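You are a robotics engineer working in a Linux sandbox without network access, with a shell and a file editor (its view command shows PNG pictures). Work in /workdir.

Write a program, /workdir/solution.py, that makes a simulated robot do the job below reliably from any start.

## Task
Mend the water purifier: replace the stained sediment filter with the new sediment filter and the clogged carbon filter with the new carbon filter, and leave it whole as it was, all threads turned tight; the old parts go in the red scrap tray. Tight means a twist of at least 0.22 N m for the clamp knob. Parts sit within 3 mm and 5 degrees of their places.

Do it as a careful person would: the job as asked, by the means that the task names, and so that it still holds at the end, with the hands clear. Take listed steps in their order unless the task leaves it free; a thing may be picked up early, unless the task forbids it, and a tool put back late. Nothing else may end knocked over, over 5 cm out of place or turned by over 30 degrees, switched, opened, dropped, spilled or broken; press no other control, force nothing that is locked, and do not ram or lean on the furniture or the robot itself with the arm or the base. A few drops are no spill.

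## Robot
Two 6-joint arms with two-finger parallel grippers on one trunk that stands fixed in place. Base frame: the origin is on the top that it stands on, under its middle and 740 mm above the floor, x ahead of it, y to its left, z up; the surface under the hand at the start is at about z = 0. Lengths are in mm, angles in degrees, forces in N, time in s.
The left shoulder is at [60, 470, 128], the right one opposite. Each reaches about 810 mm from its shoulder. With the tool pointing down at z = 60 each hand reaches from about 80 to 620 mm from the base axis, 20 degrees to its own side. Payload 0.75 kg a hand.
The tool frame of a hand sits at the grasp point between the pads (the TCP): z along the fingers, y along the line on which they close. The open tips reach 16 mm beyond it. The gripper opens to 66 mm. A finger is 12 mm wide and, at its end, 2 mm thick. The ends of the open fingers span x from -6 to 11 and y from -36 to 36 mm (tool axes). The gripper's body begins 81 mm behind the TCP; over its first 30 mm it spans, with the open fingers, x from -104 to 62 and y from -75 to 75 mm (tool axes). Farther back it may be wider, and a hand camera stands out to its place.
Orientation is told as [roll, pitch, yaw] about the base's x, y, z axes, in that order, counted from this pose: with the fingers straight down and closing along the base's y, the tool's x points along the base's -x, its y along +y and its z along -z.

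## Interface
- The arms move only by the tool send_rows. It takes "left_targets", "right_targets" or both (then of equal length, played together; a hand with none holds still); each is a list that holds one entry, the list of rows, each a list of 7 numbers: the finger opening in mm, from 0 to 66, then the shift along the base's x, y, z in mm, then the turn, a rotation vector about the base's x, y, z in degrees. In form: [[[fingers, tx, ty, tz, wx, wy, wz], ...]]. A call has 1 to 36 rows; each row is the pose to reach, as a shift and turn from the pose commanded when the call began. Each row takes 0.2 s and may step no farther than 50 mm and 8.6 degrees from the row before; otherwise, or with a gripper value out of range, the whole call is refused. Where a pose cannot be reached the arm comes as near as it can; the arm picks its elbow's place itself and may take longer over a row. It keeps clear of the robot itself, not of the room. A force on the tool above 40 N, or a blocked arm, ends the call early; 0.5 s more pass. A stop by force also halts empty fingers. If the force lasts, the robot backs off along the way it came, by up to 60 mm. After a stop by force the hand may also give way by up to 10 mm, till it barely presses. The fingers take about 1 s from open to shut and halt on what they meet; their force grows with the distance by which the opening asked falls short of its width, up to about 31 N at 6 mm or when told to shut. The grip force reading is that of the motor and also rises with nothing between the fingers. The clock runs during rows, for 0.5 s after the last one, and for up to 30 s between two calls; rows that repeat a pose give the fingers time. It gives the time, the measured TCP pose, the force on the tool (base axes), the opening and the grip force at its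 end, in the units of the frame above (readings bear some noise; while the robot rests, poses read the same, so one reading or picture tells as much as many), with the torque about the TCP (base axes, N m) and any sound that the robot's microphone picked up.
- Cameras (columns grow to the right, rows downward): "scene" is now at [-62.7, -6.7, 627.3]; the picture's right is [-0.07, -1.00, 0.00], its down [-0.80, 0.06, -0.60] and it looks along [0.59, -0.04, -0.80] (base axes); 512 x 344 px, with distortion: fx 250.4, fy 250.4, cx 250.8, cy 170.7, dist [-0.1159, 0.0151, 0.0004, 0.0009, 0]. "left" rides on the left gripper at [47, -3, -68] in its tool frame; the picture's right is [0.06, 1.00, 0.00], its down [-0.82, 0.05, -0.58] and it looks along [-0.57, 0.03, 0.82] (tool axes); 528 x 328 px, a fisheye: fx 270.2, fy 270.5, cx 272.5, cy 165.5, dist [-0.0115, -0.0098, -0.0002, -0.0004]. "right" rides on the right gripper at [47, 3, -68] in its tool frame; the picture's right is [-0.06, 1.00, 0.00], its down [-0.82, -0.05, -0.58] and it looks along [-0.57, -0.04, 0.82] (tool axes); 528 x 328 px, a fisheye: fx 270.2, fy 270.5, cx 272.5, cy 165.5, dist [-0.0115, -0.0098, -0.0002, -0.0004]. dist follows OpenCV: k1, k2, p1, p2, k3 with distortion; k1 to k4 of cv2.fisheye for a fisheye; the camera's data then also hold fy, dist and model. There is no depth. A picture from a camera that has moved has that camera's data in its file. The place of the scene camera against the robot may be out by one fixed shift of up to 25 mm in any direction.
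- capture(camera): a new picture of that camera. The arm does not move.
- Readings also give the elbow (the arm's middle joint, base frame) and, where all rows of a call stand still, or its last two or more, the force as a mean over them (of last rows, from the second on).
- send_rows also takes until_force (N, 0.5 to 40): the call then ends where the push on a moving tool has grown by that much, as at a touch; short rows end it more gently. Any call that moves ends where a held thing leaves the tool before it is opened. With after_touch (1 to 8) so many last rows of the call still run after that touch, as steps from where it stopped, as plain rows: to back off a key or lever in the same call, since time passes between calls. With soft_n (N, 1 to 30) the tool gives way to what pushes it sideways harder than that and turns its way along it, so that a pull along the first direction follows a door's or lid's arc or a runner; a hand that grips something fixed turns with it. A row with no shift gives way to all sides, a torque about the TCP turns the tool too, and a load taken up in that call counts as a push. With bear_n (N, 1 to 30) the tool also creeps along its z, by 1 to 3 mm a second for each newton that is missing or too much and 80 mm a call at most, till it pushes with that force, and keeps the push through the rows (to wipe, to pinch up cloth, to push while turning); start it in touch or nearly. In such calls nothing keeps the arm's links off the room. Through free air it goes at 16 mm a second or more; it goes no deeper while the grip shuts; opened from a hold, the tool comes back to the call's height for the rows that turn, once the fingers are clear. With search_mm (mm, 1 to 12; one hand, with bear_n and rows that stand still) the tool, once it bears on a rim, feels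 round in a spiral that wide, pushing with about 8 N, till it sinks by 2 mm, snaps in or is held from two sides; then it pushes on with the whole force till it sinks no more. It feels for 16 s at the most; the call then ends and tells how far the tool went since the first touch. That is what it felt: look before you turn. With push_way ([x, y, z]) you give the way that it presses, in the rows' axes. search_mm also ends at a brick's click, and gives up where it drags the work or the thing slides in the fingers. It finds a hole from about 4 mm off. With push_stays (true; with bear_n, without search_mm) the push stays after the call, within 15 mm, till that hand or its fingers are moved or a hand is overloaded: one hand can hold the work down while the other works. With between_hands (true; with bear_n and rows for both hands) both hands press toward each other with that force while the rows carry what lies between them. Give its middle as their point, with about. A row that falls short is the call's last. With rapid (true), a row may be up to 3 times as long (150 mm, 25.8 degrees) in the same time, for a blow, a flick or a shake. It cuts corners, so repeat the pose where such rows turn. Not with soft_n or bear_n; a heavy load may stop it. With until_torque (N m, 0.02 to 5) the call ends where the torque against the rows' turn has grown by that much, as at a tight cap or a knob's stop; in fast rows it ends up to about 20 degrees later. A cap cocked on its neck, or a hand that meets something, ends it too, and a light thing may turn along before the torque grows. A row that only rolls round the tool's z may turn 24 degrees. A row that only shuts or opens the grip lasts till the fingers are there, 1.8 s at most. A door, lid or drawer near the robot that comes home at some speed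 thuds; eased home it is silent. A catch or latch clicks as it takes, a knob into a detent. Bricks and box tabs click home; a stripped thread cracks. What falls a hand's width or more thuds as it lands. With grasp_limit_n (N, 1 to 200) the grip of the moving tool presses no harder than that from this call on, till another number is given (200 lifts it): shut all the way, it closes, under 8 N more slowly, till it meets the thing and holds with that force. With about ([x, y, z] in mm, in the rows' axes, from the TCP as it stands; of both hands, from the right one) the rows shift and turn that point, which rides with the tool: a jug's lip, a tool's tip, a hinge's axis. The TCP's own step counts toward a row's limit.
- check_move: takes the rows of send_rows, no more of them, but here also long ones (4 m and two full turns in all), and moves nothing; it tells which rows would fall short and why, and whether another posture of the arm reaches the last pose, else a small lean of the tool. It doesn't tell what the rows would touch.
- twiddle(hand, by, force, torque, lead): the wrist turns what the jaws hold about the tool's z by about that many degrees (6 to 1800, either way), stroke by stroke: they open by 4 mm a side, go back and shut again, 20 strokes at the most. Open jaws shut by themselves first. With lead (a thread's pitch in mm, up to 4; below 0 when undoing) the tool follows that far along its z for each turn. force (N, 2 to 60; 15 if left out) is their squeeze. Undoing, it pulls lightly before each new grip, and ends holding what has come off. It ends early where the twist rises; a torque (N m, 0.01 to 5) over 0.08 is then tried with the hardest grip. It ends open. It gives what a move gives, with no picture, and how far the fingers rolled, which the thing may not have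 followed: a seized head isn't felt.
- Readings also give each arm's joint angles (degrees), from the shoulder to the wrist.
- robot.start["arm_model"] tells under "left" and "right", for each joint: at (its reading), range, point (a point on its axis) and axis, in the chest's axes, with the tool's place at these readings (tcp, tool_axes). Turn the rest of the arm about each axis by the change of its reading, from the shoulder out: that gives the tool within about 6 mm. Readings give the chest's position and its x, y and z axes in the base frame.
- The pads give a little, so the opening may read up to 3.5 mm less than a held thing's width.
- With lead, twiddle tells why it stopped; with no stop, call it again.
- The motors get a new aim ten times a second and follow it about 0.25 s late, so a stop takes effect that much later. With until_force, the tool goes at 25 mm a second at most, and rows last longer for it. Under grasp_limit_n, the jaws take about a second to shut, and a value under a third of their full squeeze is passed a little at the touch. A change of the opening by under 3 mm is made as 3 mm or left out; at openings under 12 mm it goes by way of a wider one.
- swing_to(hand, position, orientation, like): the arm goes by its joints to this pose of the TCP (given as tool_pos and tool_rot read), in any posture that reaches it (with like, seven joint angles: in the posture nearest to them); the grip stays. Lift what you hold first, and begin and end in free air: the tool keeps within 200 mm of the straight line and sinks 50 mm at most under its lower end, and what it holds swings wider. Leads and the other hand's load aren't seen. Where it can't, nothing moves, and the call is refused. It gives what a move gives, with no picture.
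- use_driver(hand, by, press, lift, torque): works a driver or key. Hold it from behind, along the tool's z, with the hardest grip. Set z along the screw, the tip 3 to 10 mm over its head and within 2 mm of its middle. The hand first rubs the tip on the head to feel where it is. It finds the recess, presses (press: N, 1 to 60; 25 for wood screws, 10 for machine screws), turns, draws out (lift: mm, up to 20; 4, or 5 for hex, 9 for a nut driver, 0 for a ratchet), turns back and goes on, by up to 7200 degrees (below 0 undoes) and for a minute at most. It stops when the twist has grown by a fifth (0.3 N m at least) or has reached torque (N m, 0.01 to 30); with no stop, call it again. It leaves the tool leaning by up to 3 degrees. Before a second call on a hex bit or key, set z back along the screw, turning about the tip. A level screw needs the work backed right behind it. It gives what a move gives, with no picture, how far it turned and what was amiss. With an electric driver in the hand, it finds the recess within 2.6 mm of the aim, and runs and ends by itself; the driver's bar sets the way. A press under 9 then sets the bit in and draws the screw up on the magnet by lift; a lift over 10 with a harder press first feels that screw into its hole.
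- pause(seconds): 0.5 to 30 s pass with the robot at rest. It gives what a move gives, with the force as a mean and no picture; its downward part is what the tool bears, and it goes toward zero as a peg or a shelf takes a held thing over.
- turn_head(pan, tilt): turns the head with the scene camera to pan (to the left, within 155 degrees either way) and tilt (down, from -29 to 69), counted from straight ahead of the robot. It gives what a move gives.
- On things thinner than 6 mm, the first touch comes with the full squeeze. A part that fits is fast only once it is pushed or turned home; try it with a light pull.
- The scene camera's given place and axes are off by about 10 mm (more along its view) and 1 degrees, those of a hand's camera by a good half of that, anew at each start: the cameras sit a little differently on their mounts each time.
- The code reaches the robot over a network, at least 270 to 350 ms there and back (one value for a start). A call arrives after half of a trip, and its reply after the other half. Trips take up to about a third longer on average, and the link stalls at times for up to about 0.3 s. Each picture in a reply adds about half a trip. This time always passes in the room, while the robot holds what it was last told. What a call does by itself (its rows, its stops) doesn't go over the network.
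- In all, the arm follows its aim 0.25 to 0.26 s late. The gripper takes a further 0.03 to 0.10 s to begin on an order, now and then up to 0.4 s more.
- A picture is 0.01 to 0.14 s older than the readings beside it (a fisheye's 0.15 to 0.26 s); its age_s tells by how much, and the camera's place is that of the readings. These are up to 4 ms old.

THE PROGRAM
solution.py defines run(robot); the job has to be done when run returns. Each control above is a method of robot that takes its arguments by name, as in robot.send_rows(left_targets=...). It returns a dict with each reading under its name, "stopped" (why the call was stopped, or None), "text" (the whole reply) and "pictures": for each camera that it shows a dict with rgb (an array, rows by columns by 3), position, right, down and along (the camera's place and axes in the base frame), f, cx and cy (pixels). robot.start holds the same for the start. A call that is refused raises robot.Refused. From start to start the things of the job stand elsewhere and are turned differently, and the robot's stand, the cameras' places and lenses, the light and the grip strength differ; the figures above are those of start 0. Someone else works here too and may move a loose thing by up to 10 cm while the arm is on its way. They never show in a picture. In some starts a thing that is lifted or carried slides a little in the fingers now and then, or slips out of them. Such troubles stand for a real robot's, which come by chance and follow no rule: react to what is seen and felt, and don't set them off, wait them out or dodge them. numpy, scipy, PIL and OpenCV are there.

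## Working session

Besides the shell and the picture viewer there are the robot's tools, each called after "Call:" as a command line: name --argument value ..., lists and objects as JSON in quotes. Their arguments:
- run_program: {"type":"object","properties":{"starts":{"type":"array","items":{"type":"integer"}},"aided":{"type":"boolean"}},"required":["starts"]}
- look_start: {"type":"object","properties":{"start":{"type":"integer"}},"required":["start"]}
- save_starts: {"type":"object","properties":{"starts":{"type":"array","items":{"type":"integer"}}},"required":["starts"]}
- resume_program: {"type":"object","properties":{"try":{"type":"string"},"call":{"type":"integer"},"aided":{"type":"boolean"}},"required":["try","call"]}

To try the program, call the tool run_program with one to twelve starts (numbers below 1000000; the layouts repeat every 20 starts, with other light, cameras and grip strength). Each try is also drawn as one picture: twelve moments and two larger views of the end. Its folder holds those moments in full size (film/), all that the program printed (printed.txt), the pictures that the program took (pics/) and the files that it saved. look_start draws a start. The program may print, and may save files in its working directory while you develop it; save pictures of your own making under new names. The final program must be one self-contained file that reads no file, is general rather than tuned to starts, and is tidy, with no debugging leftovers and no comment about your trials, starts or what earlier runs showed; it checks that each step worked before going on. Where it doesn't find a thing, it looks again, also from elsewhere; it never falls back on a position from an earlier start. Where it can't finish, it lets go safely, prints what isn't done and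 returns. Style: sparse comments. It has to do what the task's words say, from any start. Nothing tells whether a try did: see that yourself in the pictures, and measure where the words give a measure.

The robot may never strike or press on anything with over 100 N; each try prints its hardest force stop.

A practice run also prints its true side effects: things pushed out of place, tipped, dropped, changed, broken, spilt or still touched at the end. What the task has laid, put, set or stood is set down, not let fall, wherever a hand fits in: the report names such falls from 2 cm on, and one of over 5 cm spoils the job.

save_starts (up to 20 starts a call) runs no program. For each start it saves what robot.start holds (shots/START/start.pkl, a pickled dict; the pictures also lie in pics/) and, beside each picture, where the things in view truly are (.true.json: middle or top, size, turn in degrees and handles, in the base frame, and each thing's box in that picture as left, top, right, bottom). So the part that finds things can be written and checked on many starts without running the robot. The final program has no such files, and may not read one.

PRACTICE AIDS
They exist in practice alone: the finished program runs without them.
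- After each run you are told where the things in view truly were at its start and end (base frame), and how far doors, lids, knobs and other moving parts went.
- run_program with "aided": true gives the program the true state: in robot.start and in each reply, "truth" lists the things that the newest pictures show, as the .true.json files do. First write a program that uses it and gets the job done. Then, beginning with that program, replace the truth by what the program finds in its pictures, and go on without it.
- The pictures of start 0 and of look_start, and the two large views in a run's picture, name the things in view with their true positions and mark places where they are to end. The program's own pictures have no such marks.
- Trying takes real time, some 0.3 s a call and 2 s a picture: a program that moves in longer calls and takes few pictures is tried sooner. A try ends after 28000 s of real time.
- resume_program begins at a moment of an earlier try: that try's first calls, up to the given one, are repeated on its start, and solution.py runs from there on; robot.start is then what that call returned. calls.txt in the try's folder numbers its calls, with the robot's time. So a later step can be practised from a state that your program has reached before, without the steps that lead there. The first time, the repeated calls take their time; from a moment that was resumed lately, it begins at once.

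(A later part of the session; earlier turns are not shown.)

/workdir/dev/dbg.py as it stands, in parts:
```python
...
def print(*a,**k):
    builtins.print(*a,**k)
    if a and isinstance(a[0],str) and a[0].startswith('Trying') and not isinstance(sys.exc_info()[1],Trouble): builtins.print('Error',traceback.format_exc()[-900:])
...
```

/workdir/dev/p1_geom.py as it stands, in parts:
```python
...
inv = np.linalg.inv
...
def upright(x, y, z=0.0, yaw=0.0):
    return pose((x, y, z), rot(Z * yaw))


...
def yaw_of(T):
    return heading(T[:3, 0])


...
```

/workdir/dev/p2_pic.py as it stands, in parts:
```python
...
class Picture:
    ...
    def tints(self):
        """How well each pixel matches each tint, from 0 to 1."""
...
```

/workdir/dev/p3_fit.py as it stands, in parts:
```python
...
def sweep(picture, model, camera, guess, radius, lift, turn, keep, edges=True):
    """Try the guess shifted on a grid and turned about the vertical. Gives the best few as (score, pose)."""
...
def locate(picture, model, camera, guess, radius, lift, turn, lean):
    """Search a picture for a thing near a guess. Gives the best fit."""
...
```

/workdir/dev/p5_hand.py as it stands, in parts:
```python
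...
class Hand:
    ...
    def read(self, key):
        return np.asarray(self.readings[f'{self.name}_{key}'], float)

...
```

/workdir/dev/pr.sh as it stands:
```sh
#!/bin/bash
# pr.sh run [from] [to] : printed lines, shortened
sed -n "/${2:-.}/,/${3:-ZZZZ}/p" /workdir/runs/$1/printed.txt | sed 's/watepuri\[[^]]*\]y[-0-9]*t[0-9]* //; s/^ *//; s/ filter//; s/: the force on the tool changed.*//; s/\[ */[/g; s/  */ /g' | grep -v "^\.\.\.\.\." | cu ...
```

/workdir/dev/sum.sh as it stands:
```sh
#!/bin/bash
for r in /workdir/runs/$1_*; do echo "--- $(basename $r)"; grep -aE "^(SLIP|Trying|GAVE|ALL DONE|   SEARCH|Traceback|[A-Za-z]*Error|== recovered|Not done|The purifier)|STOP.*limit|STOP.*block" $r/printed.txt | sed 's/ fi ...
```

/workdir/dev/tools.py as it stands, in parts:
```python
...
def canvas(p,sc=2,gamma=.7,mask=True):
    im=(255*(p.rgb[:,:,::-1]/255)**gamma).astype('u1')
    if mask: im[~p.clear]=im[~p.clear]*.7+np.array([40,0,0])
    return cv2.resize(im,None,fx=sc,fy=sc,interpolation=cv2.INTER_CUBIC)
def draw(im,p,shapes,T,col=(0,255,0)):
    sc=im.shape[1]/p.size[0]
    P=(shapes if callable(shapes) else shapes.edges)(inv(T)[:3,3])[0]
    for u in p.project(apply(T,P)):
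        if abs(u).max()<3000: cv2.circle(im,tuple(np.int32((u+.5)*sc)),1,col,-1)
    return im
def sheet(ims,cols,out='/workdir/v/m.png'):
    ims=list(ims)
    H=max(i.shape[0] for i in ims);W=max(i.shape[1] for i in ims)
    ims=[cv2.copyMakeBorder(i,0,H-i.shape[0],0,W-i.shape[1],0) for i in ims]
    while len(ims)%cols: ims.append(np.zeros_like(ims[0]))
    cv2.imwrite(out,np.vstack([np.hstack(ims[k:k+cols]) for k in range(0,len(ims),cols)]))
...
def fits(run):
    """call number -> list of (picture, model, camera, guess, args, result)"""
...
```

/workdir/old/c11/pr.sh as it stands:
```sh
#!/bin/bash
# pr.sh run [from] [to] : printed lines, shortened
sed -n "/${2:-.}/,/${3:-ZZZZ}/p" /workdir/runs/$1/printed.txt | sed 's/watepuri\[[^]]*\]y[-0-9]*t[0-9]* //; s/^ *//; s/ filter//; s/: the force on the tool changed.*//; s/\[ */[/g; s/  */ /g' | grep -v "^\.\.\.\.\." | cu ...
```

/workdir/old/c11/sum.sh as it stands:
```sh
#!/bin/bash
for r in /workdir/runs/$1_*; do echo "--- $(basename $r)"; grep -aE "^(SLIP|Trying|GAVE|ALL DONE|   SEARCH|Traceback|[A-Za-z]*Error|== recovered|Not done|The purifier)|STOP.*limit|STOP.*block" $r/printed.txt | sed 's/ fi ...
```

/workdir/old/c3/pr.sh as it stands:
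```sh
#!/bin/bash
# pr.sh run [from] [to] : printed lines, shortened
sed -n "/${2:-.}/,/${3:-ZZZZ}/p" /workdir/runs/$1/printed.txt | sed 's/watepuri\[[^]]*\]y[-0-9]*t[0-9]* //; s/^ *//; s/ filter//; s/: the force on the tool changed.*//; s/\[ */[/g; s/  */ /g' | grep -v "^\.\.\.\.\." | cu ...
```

Call:
run_program --starts '[107,108,109,110,111,112,113,114,115,116,117,118]' --aided true

```text
start 107: the program ran to its end; ended at 1844 s after 619 calls; force stops 0; side effects: none; picture: runs/081_start107/film.png
truly, at the start (base frame, mm): water purifier middle [283.0, -64.0, 83.0], turned -55.0 degrees; new sediment filter middle [376.0, 289.0, 54.0], turned -86.0 degrees; new carbon filter middle [360.0, 218.0, 54.0], turned -52.0 degrees; mineral filter middle [276.0, 12.0, 76.0], turned -55.0 degrees; purifier cover middle [267.0, -41.0, 164.0], turned -55.0 degrees; stained sediment filter middle [214.0, -32.0, 76.0], turned -55.0 degrees; clogged carbon filter middle [258.0, -94.0, 76.0], turned -55.0 degrees; scrap top [375.0, -345.0, 4.0], turned -80.0 degrees; red scrap tray middle [375.0, -345.0, 15.0], turned -80.0 degrees; purifier leaflet middle [589.0, -97.0, 133.0], turned -87.0 degrees; purple spares tray middle [379.0, 253.0, 7.0], turned -86.0 degrees
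truly, at the end (base frame, mm): water purifier middle [283.0, -64.0, 83.0], turned -55.0 degrees; new sediment filter middle [214.0, -32.0, 76.0], turned -68.0 degrees; new carbon filter middle [257.0, -94.0, 76.0], turned -133.0 degrees; membrane filter middle [320.0, -51.0, 76.0], turned -55.0 degrees; mineral filter middle [276.0, 12.0, 76.0], turned -54.0 degrees; purifier cover middle [267.0, -43.0, 164.0], turned -55.0 degrees; stained sediment filter middle [399.0, -310.0, 54.0], turned -18.0 degrees; clogged carbon filter middle [356.0, -378.0, 54.0], turned -63.0 degrees; scrap top [375.0, -345.0, 4.0], turned -80.0 degrees; red scrap tray middle [375.0, -345.0, 15.0], turned -80.0 degrees; purple spares tray middle [379.0, 253.0, 7.0], turned -86.0 degrees; blue shorts middle [511.0, 478.0, 34.0], its own corners (two of the hem, then the upper outer ends) [[521.0, 524.0, 1.0], [392.0, 515.0, 1.0], [393.0, 410.0, 6.0], [541.0, 385.0, 2.0]], the middle of its top edge [435.0, 458.0, 1.0], 18% lying open
........................................................................................................................................................................................................................................................................................................................................................................................................................................................................................................................................................................................................................................................................................................................................................................................................................................................................................................................................................................................................................................................................................................................................................................................................................................................................................................................................................................................................................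...........................................................................................................................................................................................................................................................................................................................................................................................................................................................................................................................................................................................................................................................................................................................................................................................................................................................................................................................................................................................................................................................................................................................................................................

start 108: the program ran to its end; ended at 1166 s after 407 calls; force stops 0; side effects: none; picture: runs/081_start108/film.png
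truly, at the start (base frame, mm): water purifier middle [231.0, -2.0, 83.0], turned -42.0 degrees; new sediment filter middle [338.0, 330.0, 54.0], turned -77.0 degrees; new carbon filter middle [369.0, 257.0, 54.0], turned -73.0 degrees; membrane filter middle [265.0, 19.0, 76.0], turned -42.0 degrees; mineral filter middle [208.0, 70.0, 76.0], turned -42.0 degrees; purifier cover middle [211.0, 17.0, 164.0], turned -42.0 degrees; stained sediment filter middle [157.0, 14.0, 76.0], turned -42.0 degrees; clogged carbon filter middle [213.0, -37.0, 76.0], turned -42.0 degrees; scrap top [462.0, -217.0, 4.0], turned -91.0 degrees; purple spares tray middle [359.0, 292.0, 7.0], turned -73.0 degrees; red scrap tray middle [462.0, -217.0, 15.0], turned -91.0 degrees; purifier leaflet middle [609.0, 93.0, 133.0], turned -85.0 degrees
truly, at the end (base frame, mm): water purifier middle [231.0, -2.0, 83.0], turned -42.0 degrees; new sediment filter middle [157.0, 14.0, 76.0], turned 138.0 degrees; new carbon filter middle [213.0, -37.0, 76.0], turned -87.0 degrees; membrane filter middle [265.0, 19.0, 76.0], turned -44.0 degrees; filter head middle [211.0, 17.0, 135.0], turned -44.0 degrees; purifier cover middle [211.0, 17.0, 164.0], turned -44.0 degrees; clamp knob middle [211.0, 16.0, 162.0], turned -156.0 degrees; stained sediment filter middle [492.0, -192.0, 54.0], turned -16.0 degrees; clogged carbon filter middle [434.0, -246.0, 54.0], turned -61.0 degrees; scrap top [462.0, -217.0, 4.0], turned -91.0 degrees; purple spares tray middle [359.0, 292.0, 7.0], turned -73.0 degrees; blue shorts middle [511.0, 528.0, 34.0], its own corners (two of the hem, then the upper outer ends) [[521.0, 574.0, 1.0], [392.0, 565.0, 1.0], [393.0, 460.0, 6.0], [541.0, 435.0, 2.0]],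 the middle of its top edge [435.0, 508.0, 1.0], 18% lying open; red scrap tray middle [462.0, -217.0, 15.0], turned -91.0 degrees
.............................................................................................................................................................................................................................................................................................................................................................................................................................................................................................................................................................................................................................................................................................................................................................................................................................................................................................................................................................................................................................................................................................................................................................................................................................................................................................................................................................................................................................................................................................................................................................................................................................................................................................................................................................................................................................................................................................................................................................................................................................................................................................................................................................................................................................................................................................................................................................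......................................................................................................................................................................................................................................

start 109: the program ran to its end; ended at 1123 s after 387 calls; force stops 0; side effects: none; picture: runs/081_start109/film.png
truly, at the start (base frame, mm): water purifier middle [289.0, -34.0, 83.0], turned -120.0 degrees; new sediment filter middle [358.0, 323.0, 54.0], turned -88.0 degrees; new carbon filter middle [361.0, 251.0, 54.0], turned -88.0 degrees; purifier cover middle [303.0, -10.0, 164.0], turned -120.0 degrees; stained sediment filter middle [289.0, 42.0, 76.0], turned -120.0 degrees; clogged carbon filter middle [251.0, -24.0, 76.0], turned -120.0 degrees; scrap top [428.0, -292.0, 4.0], turned -61.0 degrees; purple spares tray middle [360.0, 287.0, 7.0], turned -88.0 degrees; red scrap tray middle [428.0, -292.0, 15.0], turned -61.0 degrees; purifier leaflet middle [611.0, 97.0, 133.0], turned -91.0 degrees
truly, at the end (base frame, mm): water purifier middle [289.0, -34.0, 83.0], turned -120.0 degrees; new sediment filter middle [290.0, 41.0, 76.0], turned -79.0 degrees; new carbon filter middle [251.0, -24.0, 76.0], turned -124.0 degrees; membrane filter middle [316.0, -62.0, 76.0], turned -120.0 degrees; purifier cover middle [303.0, -11.0, 164.0], turned -122.0 degrees; stained sediment filter middle [469.0, -295.0, 54.0], turned 152.0 degrees; clogged carbon filter middle [390.0, -276.0, 54.0], turned -149.0 degrees; scrap top [428.0, -292.0, 4.0], turned -61.0 degrees; purple spares tray middle [360.0, 287.0, 7.0], turned -88.0 degrees; red scrap tray middle [428.0, -292.0, 15.0], turned -61.0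 degrees; blue shorts middle [511.0, 528.0, 34.0], its own corners (two of the hem, then the upper outer ends) [[521.0, 574.0, 1.0], [392.0, 565.0, 1.0], [393.0, 460.0, 6.0], [541.0, 435.0, 2.0]], the middle of its top edge [435.0, 508.0, 1.0], 18% lying open
............................................................................................................................................................................................................................................................................................................................................................................................................................................................................................................................................................................................................................................................................................................................................................................................................................................................................................................................................................................................................................................................................................................................................................................................................................................................................................................................................................................................................................................................................................................................................................................................................................................................................................................................................................................................................................................................................................................................................................................................................................................................................................................................................................................................................................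.......................................................................................................................................................................................................................................................................................................................................................................

start 110: the program ran to its end; ended at 342 s after 112 calls; force stops 0; side effects: none; picture: runs/081_start110/film.png
truly, at the start (base frame, mm): water purifier middle [203.0, -21.0, 83.0], turned -168.0 degrees; new sediment filter middle [314.0, 288.0, 54.0], turned -88.0 degrees; new carbon filter middle [317.0, 216.0, 54.0], turned -88.0 degrees; membrane filter middle [200.0, -61.0, 76.0], turned -168.0 degrees; mineral filter middle [275.0, -45.0, 76.0], turned -168.0 degrees; purifier cover middle [229.0, -16.0, 164.0], turned -168.0 degrees; clogged carbon filter middle [184.0, 13.0, 76.0], turned -168.0 degrees; scrap top [373.0, -307.0, 4.0], turned -86.0 degrees; red scrap tray middle [373.0, -307.0, 15.0], turned -86.0 degrees; purple spares tray middle [315.0, 252.0, 7.0], turned -88.0 degrees; purifier leaflet middle [539.0, 31.0, 133.0], turned -96.0 degrees
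truly, at the end (base frame, mm): water purifier middle [203.0, -21.0, 83.0], turned -168.0 degrees; new sediment filter middle [314.0, 288.0, 54.0], turned -88.0 degrees; new carbon filter middle [317.0, 216.0, 54.0], turned -88.0 degrees; membrane filter middle [200.0, -61.0, 76.0], turned -168.0 degrees; mineral filter middle [275.0, -45.0, 76.0], turned -168.0 degrees; purifier cover middle [229.0, -16.0, 164.0], turned -168.0 degrees; stained sediment filter middle [259.0, 29.0, 76.0], turned -168.0 degrees; clogged carbon filter middle [184.0, 13.0, 76.0], turned -168.0 degrees; scrap top [373.0, -307.0, 4.0], turned -86.0 degrees; purple spares tray middle [315.0, 252.0, 7.0], turned -88.0 degrees; blue shorts middle [461.0, 478.0, 34.0], its own corners (two of the hem, then the upper outer ends) [[471.0, 524.0, 1.0], [342.0, 515.0, 1.0], [343.0, 411.0, 6.0], [491.0, 385.0, 2.0]], the middle of its top edge [385.0, 458.0, 1.0], 18% lying open; red scrap tray middle [373.0, -307.0, 15.0], turned -86.0 degrees
......................................................................................................................................................................................................................................................................................................................................................................................................................................................................................................................................................................................................................................................................................................................................................................................................................................................................................................................................................................................................................................................................................................................................................................................................................................................................................................................................................................................................................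.............................................................................................................................................................................................................................................................................................................................................................................................................................................................................................................................................................................................................................................................................................................................................................................................................................................................................................................................................................................................................................................................................................................................................................................

start 111: the program ran to its end; ended at 1267 s after 419 calls; force stops 0; side effects: none; picture: runs/081_start111/film.png
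truly, at the start (base frame, mm): water purifier middle [283.0, -79.0, 83.0], turned -83.0 degrees; new sediment filter middle [334.0, 329.0, 54.0], turned 177.0 degrees; new carbon filter middle [390.0, 261.0, 54.0], turned -84.0 degrees; membrane filter middle [322.0, -85.0, 76.0], turned -83.0 degrees; mineral filter middle [313.0, -9.0, 76.0], turned -83.0 degrees; purifier cover middle [280.0, -51.0, 164.0], turned -83.0 degrees; stained sediment filter middle [238.0, -18.0, 76.0], turned -83.0 degrees; clogged carbon filter middle [247.0, -94.0, 76.0], turned -83.0 degrees; scrap top [388.0, -345.0, 4.0], turned -118.0 degrees; red scrap tray middle [388.0, -345.0, 15.0], turned -118.0 degrees; blue shorts middle [511.0, 528.0, 34.0], its own corners (two of the hem, then the upper outer ends) [[521.0, 574.0, 1.0], [392.0, 565.0, 1.0], [393.0, 460.0, 6.0], [541.0, 435.0, 2.0]], the middle of its top edge [435.0, 508.0, 1.0], 18% lying open; purple spares tray middle [386.0, 296.0, 7.0], turned -84.0 degrees; purifier leaflet middle [607.0, -37.0, 133.0], turned -90.0 degrees
truly, at the end (base frame, mm): water purifier middle [283.0, -79.0, 83.0], turned -83.0 degrees; new sediment filter middle [238.0, -19.0, 76.0], turned 159.0 degrees; new carbon filter middle [247.0, -94.0, 76.0], turned -97.0 degrees; purifier cover middle [281.0, -52.0, 164.0], turned -84.0 degrees; stained sediment filter middle [426.0, -333.0, 54.0], turned 153.0 degrees; clogged carbon filter middle [350.0, -360.0, 54.0], turned -164.0 degrees; scrap top [388.0, -345.0, 4.0], turned -118.0 degrees; red scrap tray middle [388.0, -345.0, 15.0], turned -118.0 degrees; purple spares tray middle [384.0, 297.0, 7.0], turned -83.0 degrees; blue shorts middle [511.0, 528.0, 34.0], its own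 corners (two of the hem, then the upper outer ends) [[521.0, 574.0, 1.0], [392.0, 565.0, 1.0], [393.0, 460.0, 6.0], [541.0, 435.0, 2.0]], the middle of its top edge [435.0, 508.0, 1.0], 18% lying open
......................................................................................................................................................................................................................................................................................................................................................................................................................................................................................................................................................................................................................................................................................................................................................................................................................................................................................................................................................................................................................................................................................................................................................................................................................................................................................................................................................................................................................................................................................................................................................................................................................................................................................................................................................................................................................................................................................................................................................................................................................................................................................................................................................................................................................................................................................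.............................................................................................................................................................................................................................................................................................................

start 112: the program ran to its end; ended at 1119 s after 382 calls; force stops 0; side effects: none; picture: runs/081_start112/film.png
truly, at the start (base frame, mm): water purifier middle [221.0, -52.0, 83.0], turned -75.0 degrees; new sediment filter middle [325.0, 323.0, 54.0], turned -88.0 degrees; new carbon filter middle [368.0, 251.0, 54.0], turned -74.0 degrees; membrane filter middle [261.0, -52.0, 76.0], turned -75.0 degrees; purifier cover middle [214.0, -25.0, 164.0], turned -75.0 degrees; stained sediment filter middle [168.0, 2.0, 76.0], turned -75.0 degrees; clogged carbon filter middle [187.0, -72.0, 76.0], turned -75.0 degrees; scrap top [370.0, -280.0, 4.0], turned -96.0 degrees; red scrap tray middle [370.0, -280.0, 15.0], turned -96.0 degrees; purple spares tray middle [358.0, 285.0, 7.0], turned -74.0 degrees; purifier leaflet middle [592.0, -3.0, 133.0], turned -89.0 degrees
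truly, at the end (base frame, mm): water purifier middle [221.0, -52.0, 83.0], turned -75.0 degrees; new sediment filter middle [168.0, 2.0, 76.0], turned -89.0 degrees; new carbon filter middle [187.0, -72.0, 76.0], turned -117.0 degrees; membrane filter middle [261.0, -52.0, 76.0], turned -75.0 degrees; mineral filter middle [241.0, 21.0, 76.0], turned -75.0 degrees; purifier cover middle [214.0, -26.0, 164.0], turned -76.0 degrees; stained sediment filter middle [403.0, -257.0, 54.0], turned -96.0 degrees; clogged carbon filter middle [340.0, -304.0, 54.0], turned -147.0 degrees; scrap top [370.0, -280.0, 4.0], turned -96.0 degrees; purple spares tray middle [358.0, 285.0, 7.0], turned -74.0 degrees; red scrap tray middle [370.0, -280.0, 15.0], turned -96.0 degrees; blue shorts middle [511.0, 528.0, 34.0], its own corners (two of the hem, then the upper outer ends) [[521.0, 574.0, 1.0], [392.0, 565.0, 1.0], [393.0, 461.0, 6.0], [541.0, 435.0, 2.0]], the middle of its top edge [435.0, 508.0, 1.0], 18% lying open
.........................................................................................................................................................................................................................................................................................................................................................................................................................................................................................................................................................................................................................................................................................................................................................................................................................................................................................................................................................................................................................................................................................................................................................................................................................................................................................................................................................................................................................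..........................................................................................................................................................................................................................................................................................................................................................................................................................................................................................................................................................................................................................................................................................................................................................................................................................................................................................................................................................................................................................................................................................................................................................................

start 113: the program ran to its end; ended at 1821 s after 613 calls; force stops 0; side effects: none; picture: runs/081_start113/film.png
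truly, at the start (base frame, mm): water purifier middle [197.0, 10.0, 83.0], turned -134.0 degrees; new sediment filter middle [347.0, 273.0, 54.0], turned 152.0 degrees; new carbon filter middle [386.0, 204.0, 54.0], turned -91.0 degrees; membrane filter middle [218.0, -24.0, 76.0], turned -134.0 degrees; mineral filter middle [270.0, 31.0, 76.0], turned -134.0 degrees; purifier cover middle [216.0, 30.0, 164.0], turned -134.0 degrees; stained sediment filter middle [215.0, 83.0, 76.0], turned -134.0 degrees; clogged carbon filter middle [163.0, 28.0, 76.0], turned -134.0 degrees; scrap top [340.0, -267.0, 4.0], turned -81.0 degrees; purple spares tray middle [386.0, 240.0, 7.0], turned -91.0 degrees; red scrap tray middle [340.0, -267.0, 15.0], turned -81.0 degrees; purifier leaflet middle [615.0, -100.0, 133.0], turned -94.0 degrees
truly, at the end (base frame, mm): water purifier middle [198.0, 10.0, 83.0], turned -134.0 degrees; new carbon filter middle [164.0, 29.0, 76.0], turned -152.0 degrees; membrane filter middle [218.0, -24.0, 76.0], turned -134.0 degrees; mineral filter middle [271.0, 30.0, 76.0], turned -134.0 degrees; purifier cover middle [218.0, 29.0, 164.0], turned -135.0 degrees; stained sediment filter middle [370.0, -235.0, 54.0], turned -144.0 degrees; clogged carbon filter middle [322.0, -301.0, 54.0], turned 176.0 degrees; scrap top [340.0, -266.0, 4.0], turned -81.0 degrees; red scrap tray middle [340.0, -266.0, 15.0], turned -81.0 degrees; purple spares tray middle [386.0, 240.0, 7.0], turned -91.0 degrees; blue shorts middle [511.0, 478.0, 34.0], its own corners (two of the hem, then the upper outer ends) [[521.0, 524.0, 1.0], [392.0, 515.0, 1.0], [393.0, 410.0, 6.0], [541.0, 385.0, 2.0]], the middle of its top edge [435.0, 458.0, 1.0], 18%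 lying open
....................................................................................................................................................................................................................................................................................................................................................................................................................................................................................................................................................................................................................................................................................................................................................................................................................................................................................................................................................................................................................................................................................................................................................................................................................................................................................................................................................................................................................................................................................................................................................................................................................................................................................................................................................................................................................................................................................................................................................................................................................................................................................................................................................................................................................................................................................................................................................................................................................................................................................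...............................................................................................................

start 114: the program ran to its end; ended at 1115 s after 374 calls; force stops 0; side effects: none; picture: runs/081_start114/film.png
truly, at the start (base frame, mm): water purifier middle [304.0, -10.0, 83.0], turned -70.0 degrees; new sediment filter middle [364.0, 335.0, 54.0], turned 40.0 degrees; new carbon filter middle [383.0, 266.0, 54.0], turned -89.0 degrees; mineral filter middle [318.0, 65.0, 76.0], turned -70.0 degrees; purifier cover middle [295.0, 16.0, 164.0], turned -70.0 degrees; stained sediment filter middle [246.0, 39.0, 76.0], turned -70.0 degrees; clogged carbon filter middle [272.0, -33.0, 76.0], turned -70.0 degrees; scrap top [324.0, -313.0, 4.0], turned -116.0 degrees; red scrap tray middle [324.0, -313.0, 15.0], turned -116.0 degrees; purifier leaflet middle [603.0, -51.0, 133.0], turned -88.0 degrees; purple spares tray middle [382.0, 302.0, 7.0], turned -89.0 degrees
truly, at the end (base frame, mm): water purifier middle [304.0, -10.0, 83.0], turned -70.0 degrees; new sediment filter middle [247.0, 38.0, 76.0], turned 42.0 degrees; new carbon filter middle [272.0, -33.0, 76.0], turned -131.0 degrees; filter head middle [295.0, 17.0, 135.0], turned -70.0 degrees; purifier cover middle [295.0, 18.0, 164.0], turned -70.0 degrees; clamp knob middle [295.0, 16.0, 162.0], turned -157.0 degrees; stained sediment filter middle [368.0, -302.0, 54.0], turned -100.0 degrees; clogged carbon filter middle [302.0, -309.0, 54.0], turned -153.0 degrees; red scrap tray middle [324.0, -313.0, 15.0], turned -116.0 degrees; purple spares tray middle [382.0, 302.0, 7.0], turned -89.0 degrees; blue shorts middle [511.0, 528.0, 34.0], its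 own corners (two of the hem, then the upper outer ends) [[521.0, 574.0, 1.0], [392.0, 565.0, 1.0], [393.0, 461.0, 6.0], [541.0, 435.0, 2.0]], the middle of its top edge [435.0, 508.0, 1.0], 18% lying open
..................................................................................................................................................................................................................................................................................................................................................................................................................................................................................................................................................................................................................................................................................................................................................................................................................................................................................................................................................................................................................................................................................................................................................................................................................................................................................................................................................................................................................................................................................................................................................................................................................................................................................................................................................................................................................................................................................................................................................................................................................................................................................................................................................................................................................................................................................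.................................................................................................................................................................................................................................................................................................................

start 115: the program ran to its end; ended at 2477 s after 827 calls; force stops 0; side effects: none; picture: runs/081_start115/film.png
truly, at the start (base frame, mm): water purifier middle [329.0, 0.0, 83.0], turned -116.0 degrees; new sediment filter middle [395.0, 278.0, 54.0], turned -104.0 degrees; new carbon filter middle [378.0, 208.0, 54.0], turned -104.0 degrees; membrane filter middle [359.0, -26.0, 76.0], turned -116.0 degrees; purifier cover middle [341.0, 25.0, 164.0], turned -116.0 degrees; stained sediment filter middle [324.0, 76.0, 76.0], turned -116.0 degrees; clogged carbon filter middle [291.0, 8.0, 76.0], turned -116.0 degrees; scrap top [382.0, -377.0, 4.0], turned -83.0 degrees; purple spares tray middle [386.0, 243.0, 7.0], turned -104.0 degrees; purifier leaflet middle [597.0, -116.0, 133.0], turned -85.0 degrees; red scrap tray middle [382.0, -377.0, 15.0], turned -83.0 degrees
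truly, at the end (base frame, mm): water purifier middle [329.0, 3.0, 83.0], turned -113.0 degrees; new sediment filter middle [320.0, 78.0, 76.0], turned -109.0 degrees; new carbon filter middle [289.0, 9.0, 76.0], turned -121.0 degrees; membrane filter middle [359.0, -22.0, 76.0], turned -115.0 degrees; purifier cover middle [340.0, 29.0, 164.0], turned -114.0 degrees; stained sediment filter middle [410.0, -342.0, 54.0], turned -177.0 degrees; clogged carbon filter middle [363.0, -405.0, 54.0], turned -175.0 degrees; scrap top [382.0, -377.0, 4.0], turned -83.0 degrees; red scrap tray middle [382.0, -377.0, 15.0], turned -83.0 degrees; purple spares tray middle [386.0, 243.0, 7.0], turned -104.0 degrees; blue shorts middle [511.0, 478.0, 34.0], its own corners (two of the hem, then the upper outer ends) [[521.0, 524.0, 1.0], [392.0, 515.0, 1.0], [393.0, 411.0, 6.0], [541.0, 385.0, 2.0]], the middle of its top edge [435.0, 458.0, 1.0], 18% lying open
........................................................................................................................................................................................................................................................................................................................................................................................................................................................................................................................................................................................................................................................................................................................................................................................................................................................................................................................................................................................................................................................................................................................................................................................................................................................................................................................................................................................................................................................................................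...........................................................................................................................................................................................................................................................................................................................................................................................................................................................................................................................................................................................................................................................................................................................................................................................................................................................................................................................................................................................................................................................................................................

start 116: the program ran to its end; ended at 1211 s after 425 calls; force stops 0; side effects: none; picture: runs/081_start116/film.png
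truly, at the start (base frame, mm): water purifier middle [344.0, 50.0, 83.0], turned -100.0 degrees; new sediment filter middle [325.0, 331.0, 54.0], turned 121.0 degrees; new carbon filter middle [328.0, 254.0, 54.0], turned -108.0 degrees; membrane filter middle [379.0, 33.0, 76.0], turned -100.0 degrees; purifier cover middle [349.0, 77.0, 164.0], turned -100.0 degrees; stained sediment filter middle [318.0, 121.0, 76.0], turned -100.0 degrees; clogged carbon filter middle [304.0, 47.0, 76.0], turned -100.0 degrees; scrap top [317.0, -307.0, 4.0], turned -104.0 degrees; purple spares tray middle [340.0, 288.0, 7.0], turned -108.0 degrees; purifier leaflet middle [569.0, -23.0, 133.0], turned -88.0 degrees; red scrap tray middle [317.0, -307.0, 15.0], turned -104.0 degrees
truly, at the end (base frame, mm): water purifier middle [344.0, 50.0, 83.0], turned -100.0 degrees; new sediment filter middle [318.0, 122.0, 76.0], turned 113.0 degrees; new carbon filter middle [304.0, 47.0, 76.0], turned -131.0 degrees; purifier cover middle [348.0, 78.0, 164.0], turned -102.0 degrees; stained sediment filter middle [344.0, -286.0, 54.0], turned -163.0 degrees; clogged carbon filter middle [285.0, -327.0, 54.0], turned -149.0 degrees; scrap top [317.0, -307.0, 4.0], turned -104.0 degrees; red scrap tray middle [317.0, -307.0, 15.0], turned -104.0 degrees; purple spares tray middle [340.0, 288.0, 7.0], turned -108.0 degrees; blue shorts middle [461.0, 528.0, 34.0], its own corners (two of the hem, then the upper outer ends) [[471.0, 574.0, 1.0], [342.0, 565.0, 1.0], [343.0, 460.0, 6.0], [491.0, 435.0, 2.0]], the middle of its top edge [385.0, 508.0, 1.0], 18% lying open
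................................................................................................................................................................................................................................................................................................................................................................................................................................................................................................................................................................................................................................................................................................................................................................................................................................................................................................................................................................................................................................................................................................................................................................................................................................................................................................................................................................................................................................................................................................................................................................................................................................................................................................................................................................................................................................................................................................................................................................................................................................................................................................................................................................................................................................................................................................................................................................................................................................................................................................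...................................................................................................

start 117: the program ran to its end; ended at 1241 s after 429 calls; force stops 0; side effects: none; picture: runs/081_start117/film.png
truly, at the start (base frame, mm): water purifier middle [301.0, -95.0, 83.0], turned -90.0 degrees; new sediment filter middle [331.0, 284.0, 54.0], turned -81.0 degrees; new carbon filter middle [342.0, 213.0, 54.0], turned -81.0 degrees; mineral filter middle [340.0, -29.0, 76.0], turned -90.0 degrees; purifier cover middle [301.0, -67.0, 164.0], turned -90.0 degrees; stained sediment filter middle [264.0, -29.0, 76.0], turned -90.0 degrees; clogged carbon filter middle [263.0, -105.0, 76.0], turned -90.0 degrees; scrap top [348.0, -320.0, 4.0], turned -97.0 degrees; purifier leaflet middle [554.0, -107.0, 133.0], turned -90.0 degrees; red scrap tray middle [348.0, -320.0, 15.0], turned -97.0 degrees; purple spares tray middle [337.0, 248.0, 7.0], turned -81.0 degrees
truly, at the end (base frame, mm): water purifier middle [301.0, -94.0, 83.0], turned -90.0 degrees; new sediment filter middle [264.0, -28.0, 76.0], turned -92.0 degrees; new carbon filter middle [263.0, -104.0, 76.0], turned -105.0 degrees; membrane filter middle [340.0, -105.0, 76.0], turned -91.0 degrees; mineral filter middle [339.0, -29.0, 76.0], turned -91.0 degrees; filter head middle [301.0, -66.0, 135.0], turned -91.0 degrees; purifier cover middle [301.0, -67.0, 164.0], turned -91.0 degrees; clamp knob middle [302.0, -67.0, 162.0], turned -178.0 degrees; stained sediment filter middle [384.0, -294.0, 54.0], turned 156.0 degrees; clogged carbon filter middle [320.0, -345.0, 54.0], turned -159.0 degrees; scrap top [348.0, -320.0, 4.0], turned -97.0 degrees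; red scrap tray middle [348.0, -320.0, 15.0], turned -97.0 degrees; purple spares tray middle [337.0, 248.0, 7.0], turned -81.0 degrees; blue shorts middle [461.0, 478.0, 34.0], its own corners (two of the hem, then the upper outer ends) [[471.0, 524.0, 1.0], [342.0, 515.0, 1.0], [343.0, 410.0, 6.0], [491.0, 385.0, 2.0]], the middle of its top edge [385.0, 458.0, 1.0], 18% lying open
............................................................................................................................................................................................................................................................................................................................................................................................................................................................................................................................................................................................................................................................................................................................................................................................................................................................................................................................................................................................................................................................................................................................................................................................................................................................................................................................................................................................................................................................................................................................................................................................................................................................................................................................................................................................................................................................................................................................................................................................................................................................................................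.......................................................................................................................................................................................................................................................................................................................................................................................................................................................................................................

start 118: the program ran to its end; ended at 1192 s after 390 calls; force stops 0; side effects: none; picture: runs/081_start118/film.png
truly, at the start (base frame, mm): water purifier middle [339.0, -10.0, 83.0], turned -78.0 degrees; new sediment filter middle [297.0, 296.0, 54.0], turned -18.0 degrees; new carbon filter middle [316.0, 218.0, 54.0], turned -97.0 degrees; purifier cover middle [333.0, 17.0, 164.0], turned -78.0 degrees; stained sediment filter middle [287.0, 46.0, 76.0], turned -78.0 degrees; clogged carbon filter middle [304.0, -28.0, 76.0], turned -78.0 degrees; scrap top [278.0, -268.0, 4.0], turned -82.0 degrees; purple spares tray middle [320.0, 254.0, 7.0], turned -97.0 degrees; red scrap tray middle [278.0, -268.0, 15.0], turned -82.0 degrees; purifier leaflet middle [567.0, 14.0, 133.0], turned -93.0 degrees
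truly, at the end (base frame, mm): water purifier middle [339.0, -10.0, 83.0], turned -78.0 degrees; new sediment filter middle [288.0, 46.0, 76.0], turned 14.0 degrees; new carbon filter middle [303.0, -28.0, 76.0], turned -121.0 degrees; filter head middle [333.0, 17.0, 135.0], turned -79.0 degrees; purifier cover middle [334.0, 18.0, 164.0], turned -79.0 degrees; clamp knob middle [333.0, 17.0, 162.0], turned 113.0 degrees; stained sediment filter middle [299.0, -236.0, 54.0], turned -97.0 degrees; clogged carbon filter middle [256.0, -297.0, 54.0], turned -141.0 degrees; scrap top [278.0, -268.0, 4.0], turned -82.0 degrees; red scrap tray middle [278.0, -268.0, 15.0], turned -82.0 degrees; purple spares tray middle [320.0, 254.0, 7.0], turned -97.0 degrees; blue shorts middle [461.0, 478.0, 34.0], its own corners (two of the hem, then the upper outer ends) [[471.0, 524.0, 1.0], [342.0, 515.0, 1.0], [343.0, 411.0, 6.0], [491.0, 385.0, 2.0]], the middle of its top edge [385.0, 458.0, 1.0], 18% lying open
.................................................................................................................................................................................................................................................................................................................................................................................................................................................................................................................................................................................................................................................................................................................................................................................................................................................................................................................................................................................................................................................................................................................................................................................................................................................................................................................................................................................................................................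..................................................................................................................................................................................................................................................................................................................................................................................................................................................................................................................................................................................................................................................................................................................................................................................................................................................................................................................................................................................................................................................................................................................................................................
```

```bash
cd /workdir; dev/sum.sh 081 | grep -v recovered; W=170 dev/pr.sh 081_start110 | grep -v '^$' | head -32 | cut -c1-200
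```

```text
--- 081_start107
SLIP 116 head at [271.2 -49.8 142.8] t=317 stopped in row 7 (right hand): the held thing left the tool; w 7.0
 SEARCH #123 167s head [273.4 -50.9 133. ] lean 0 filthead[267, -41, 136]y-53t0
SLIP 238 new carbon at [302.1 174.4 40.2] t=696 stopped in row 5 (left hand): the held thing left the tool; w 0.0
 SEARCH #246 363s new carbon [355.8 218.5 50.1] lean 180 newcarb[347, 211, 54]y-56t0
SLIP 312 head at [107.3 -191.5 57.6] t=941 stopped in row 7 (right hand): the held thing left the tool; w 0.0
 SEARCH #321 31s head [58.6 -209.8 18.1] lean 1 filthead[54, -211, 17]y-14t0
SLIP 362 head at [81.3 -184. 33.5] t=1087 stopped in row 5 (right hand): the held thing left the tool; w 0.0
 SEARCH #371 31s head [37.2 -216. 18.7] lean 2 filthead[33, -215, 17]y-45t0
SLIP 414 head at [90.4 -171.9 68.7] t=1246 stopped in row 6 (right hand): the held thing left the tool; w 0.0
 SEARCH #423 33s head [47.9 -194.9 17.3] lean 1 filthead[44, -195, 17]y-88t0
ALL DONE
--- 081_start108
ALL DONE
--- 081_start109
ALL DONE
--- 081_start110
Trying to find the parts: the right hand cannot make out the purifier.
Trying to find the parts: the right hand cannot make out the purifier.
Trying to find the parts: the right hand cannot make out the purifier.
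Trying to find the parts: the right hand cannot make out the purifier.
Trying to find the parts: the right hand cannot make out the purifier.
Trying to find the parts: the right hand cannot make out the purifier.
GAVE UP find the parts
--- 081_start111
ALL DONE
--- 081_start112
ALL DONE
--- 081_start113
Trying to put the clamp knob back: the clamp knob is not where it was seen.
Trying to put the cover back: the cover sits askew.
 SEARCH #488 50s cover [223.3 23.5 160.5] lean 1 puricove[218, 29, 164]y-135t0
Trying to put the cover back: the cover sits askew.
 SEARCH #552 60s cover [224.9 33.1 160.2] lean 0 puricove[218, 29, 164]y-135t0
ALL DONE
--- 081_start114
ALL DONE
--- 081_start115
SLIP 114 clamp knob at [360.6 45.1 180.3] t=312 w 0.0
 SEARCH #121 191s clamp knob [340.3 33.7 170.1] lean 0 clamknob[340, 28, 170]y-34t0
Trying to put the cover back: the cover sits askew.
 SEARCH #499 52s cover [339.9 31. 160.5] lean 1 puricove[341, 29, 164]y-114t0
Trying to put the cover back: the cover sits askew.
 SEARCH #566 58s cover [340.6 36.5 159.5] lean 1 puricove[340, 29, 164]y-114t0
Trying to put the cover back: the cover sits askew.
 SEARCH #628 49s cover [340.6 37.1 159.5] lean 1 puricove[340, 29, 164]y-114t0
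Trying to put the cover back: the cover sits askew.
 SEARCH #697 51s cover [339.1 35.5 159.8] lean 1 puricove[339, 29, 164]y-114t0
Trying to put the cover back: the cover sits askew.
 SEARCH #762 50s cover [340.4 36.2 159.4] lean 1 puricove[340, 28, 164]y-114t0
Trying to put the cover back: the cover sits askew.
GAVE UP put the cover back
--- 081_start116
ALL DONE
--- 081_start117
ALL DONE
--- 081_start118
ALL DONE
spot #5 purifier ok q0.46 c0.72 11.1s [522.1 -133.8 0. ] y-16 puricove[229, -16, 164]y-168t0
look #7 r purifier FAIL q0.46 c0.95 17.2s [522.1 -133.8] y-15.8 d [0. 0.] skew [0. 0.] rise 0.0 puricove[229, -16, 164]y-168t0
spot #9 purifier ok q0.46 c0.72 8.4s [523.4 -134.3 0. ] y-16 puricove[229, -16, 164]y-168t0
look #11 r purifier FAIL q0.37 c0.71 14.6s [523.4 -134.3] y-15.6 d [0. 0.] skew [0. 0.] rise 0.0 puricove[229, -16, 164]y-168t0
spot #13 purifier ok q0.47 c0.71 9.7s [522.1 -133.8 0. ] y-16 puricove[229, -16, 164]y-168t0
look #15 r purifier FAIL q0.48 c0.73 18.3s [522.1 -133.8] y-15.6 d [0. 0.] skew [0. 0.] rise 0.0 puricove[229, -16, 164]y-168t0
spot #17 purifier ok q0.46 c0.72 8.3s [523.4 -134.2 0. ] y-16 puricove[229, -16, 164]y-168t0
look #19 r purifier FAIL q0.49 c0.99 9.7s [523.4 -134.2] y-15.6 d [0. 0.] skew [0. 0.] rise 0.0 puricove[229, -16, 164]y-168t0
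spot #21 purifier ok q0.46 c0.71 6.3s [522.1 -133.8 0. ] y-16 puricove[229, -16, 164]y-168t0
Trying to find the parts: the right hand cannot make out the purifier.
== trouble done at call 21, t=62
== recovered done at call 21, t=62
spot #24 purifier ok q0.46 c0.71 10.6s [522.1 -133.8 0. ] y-16 puricove[229, -16, 164]y-168t0
look #26 r purifier FAIL q0.49 c0.94 17.3s [522.1 -133.8] y-15.7 d [0. 0.] skew [0. 0.] rise 0.0 puricove[229, -16, 164]y-168t0
spot #28 purifier ok q0.47 c0.72 7.9s [523.2 -134.2 0. ] y-16 puricove[229, -16, 164]y-168t0
look #30 r purifier ok q0.54 c0.95 13.7s [478.5 -68.9] y-4.0 d [-44.7 65.3] skew [2.1 2. ] rise -9.6 puricove[229, -16, 164]y-168t0
look #32 r purifier FAIL q0.33 c0.71 14.0s [478.5 -68.9] y-4.0 d [0. 0.] skew [2.1 2. ] rise -9.6 puricove[229, -16, 164]y-168t0
spot #34 purifier ok q0.46 c0.71 5.8s [522.2 -133.8 0. ] y-16 puricove[229, -16, 164]y-168t0
look #36 r purifier FAIL q0.30 c0.91 9.7s [522.2 -133.8] y-15.7 d [0. 0.] skew [2.1 2. ] rise -9.6 puricove[229, -16, 164]y-168t0
spot #38 purifier ok q0.46 c0.72 3.4s [522.9 -134.1 0. ] y-16 puricove[229, -16, 164]y-168t0
Trying to find the parts: the right hand cannot make out the purifier.
== trouble done at call 38, t=114
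== recovered done at call 38, t=114
spot #41 purifier ok q0.46 c0.71 2.0s [522.1 -133.8 0. ] y-16 puricove[229, -16, 164]y-168t0
look #43 r purifier FAIL q0.41 c0.69 8.1s [522.1 -133.8] y-15.7 d [0. 0.] skew [2.1 2. ] rise -9.6 puricove[229, -16, 164]y-168t0
spot #45 purifier ok q0.46 c0.72 2.0s [523.7 -134.3 0. ] y-16 puricove[229, -16, 164]y-168t0
look #47 r purifier FAIL q0.49 c0.71 7.6s [523.7 -134.3] y-15.6 d [0. 0.] skew [2.1 2. ] rise -9.6 puricove[229, -16, 164]y-168t0
spot #49 purifier ok q0.46 c0.71 4.7s [522.1 -133.8 0. ] y-16 puricove[229, -16, 164]y-168t0
look #51 r purifier FAIL q0.43 c0.87 9.6s [522.1 -133.8] y-15.7 d [0. 0.] skew [2.1 2. ] rise -9.6 puricove[229, -16, 164]y-168t0
spot #53 purifier ok q0.47 c0.72 6.1s [522.9 -134.1 0. ] y-16 puricove[229, -16, 164]y-168t0
look #55 r purifier FAIL q0.39 c0.67 12.9s [522.9 -134.1] y-15.6 d [0. 0.] skew [2.1 2. ] rise -9.6 puricove[229, -16, 164]y-168t0
spot #57 purifier ok q0.46 c0.71 7.4s [522.1 -133.8 0. ] y-16 puricove[229, -16, 164]y-168t0
```

```bash
cd /workdir; grep -a CHECK runs/081_start11[35]/printed.txt runs/081_start10[79]/printed.txt| cut -c1-140; cat > /tmp/a1.py <<'E'
exec(open('/workdir/dev/tools.py').read())
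F=fits('081_start110')
p,m,cam,g,args,o=F[5][-1]
print(args,g[:3,3])
im=draw(canvas(p,2.4,1),p,m,o[0])
for s,T in sweep(p,m,cam,g,args[0],0,args[2],10,edges=False):
    f=locate(p,m,cam,T,25,0,180,1)
    print('%.3f'%s,T[:3,3],yaw_of(T),'->',(inv(cam)@f.pose)[:3,3],f[1:])
f=locate(p,m,cam,upright(229,-16,0,12),40,0,180,1);print((inv(cam)@f.pose)[:3,3],f[1:]); draw(im,p,m,f.pose,(0,0,255))
tb=cv2.resize((p.tints[0]*255).astype('u1'),None,fx=1.2,fy=1.2); tw=cv2.resize((p.tints[6]*255).astype('u1'),None,fx=1.2,fy=1.2)
sheet([im,cv2.cvtColor(np.vstack([tb,tw]),cv2.COLOR_GRAY2BGR)],2)
E
python3 /tmp/a1.py
```

```text
runs/081_start113/printed.txt:      CHECK #344 head 0.957 filthead[216, 29, 136]y-134t0
runs/081_start113/printed.txt:      CHECK #485 cover 0.843 puricove[218, 29, 164]y-135t0
runs/081_start113/printed.txt:      CHECK #549 cover 0.832 puricove[218, 29, 164]y-135t0
runs/081_start113/printed.txt:      CHECK #613 cover 0.876 puricove[218, 29, 164]y-135t0
runs/081_start115/printed.txt:      CHECK #361 head 0.947 filthead[340, 28, 136]y-114t0
runs/081_start115/printed.txt:      CHECK #496 cover 0.807 puricove[341, 29, 164]y-114t0
runs/081_start115/printed.txt:      CHECK #563 cover 0.781 puricove[340, 29, 164]y-114t0
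runs/081_start115/printed.txt:      CHECK #625 cover 0.742 puricove[340, 29, 164]y-114t0
runs/081_start115/printed.txt:      CHECK #694 cover 0.775 puricove[339, 29, 164]y-114t0
runs/081_start115/printed.txt:      CHECK #759 cover 0.848 puricove[340, 28, 164]y-114t0
runs/081_start115/printed.txt:      CHECK #827 cover 0.754 puricove[340, 29, 164]y-114t0
runs/081_start107/printed.txt:      CHECK #484 head 0.938 filthead[266, -42, 136]y-55t0
runs/081_start107/printed.txt:      CHECK #619 cover 0.864 puricove[267, -43, 164]y-55t0
runs/081_start109/printed.txt:      CHECK #282 head 0.943 filthead[303, -11, 136]y-121t0
runs/081_start109/printed.txt:      CHECK #387 cover 0.942 puricove[303, -11, 164]y-122t0
(480, 0, 180, 1) [300.   0.   0.]
0.345 [ 519.43 -109.71    0.  ] -29.999999999999996 -> [ 522.76 -132.89    0.01] (np.float64(0.45301643773410166), np.float64(0.7193844037178235))
0.343 [533.14 -96.     0.  ] 29.999999999999996 -> [ 516.53 -129.     -0.04] (np.float64(0.41951188895450453), np.float64(0.6932082017262777))
0.331 [533.14   0.     0.  ] 45.0 -> [510.09   8.85  -0.11] (np.float64(0.3766551585915921), np.float64(0.6789867595928472))
0.331 [533.14   0.     0.  ] -45.0 -> [509.62   8.85  -0.09] (np.float64(0.3767711564518781), np.float64(0.6789867595928472))
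0.330 [533.14  96.     0.  ] 29.999999999999996 -> [506.91 122.92  -0.12] (np.float64(0.46190359738965725), np.float64(0.6120140317158822))
0.330 [423.43   0.     0.  ] 45.0 -> [421.11 -14.94  -0.02] (np.float64(0.3140868285992307), np.float64(0.6628102540969849))
0.330 [423.43   0.     0.  ] -45.0 -> [421.01 -14.97  -0.02] (np.float64(0.31340977692746), np.float64(0.6628102540969849))
0.314 [409.71  68.57   0.  ] 14.999999999999998 -> [401.13  53.16   0.  ] (np.float64(0.36604737545832133), np.float64(0.6469800523349217))
0.283 [245.14 -41.14   0.  ] 0.0 -> [212.21 -41.24   0.06] (np.float64(0.8439425853105496), np.float64(0.6052105098962783))
0.252 [313.71 329.14   0.  ] 14.999999999999998 -> [296.96 319.27   0.08] (np.float64(0.39828000713220985), np.float64(0.5242580994963646))
[212.2  -41.18   0.01] (np.float64(0.8462796906592861), np.float64(0.6023921355605125))
```

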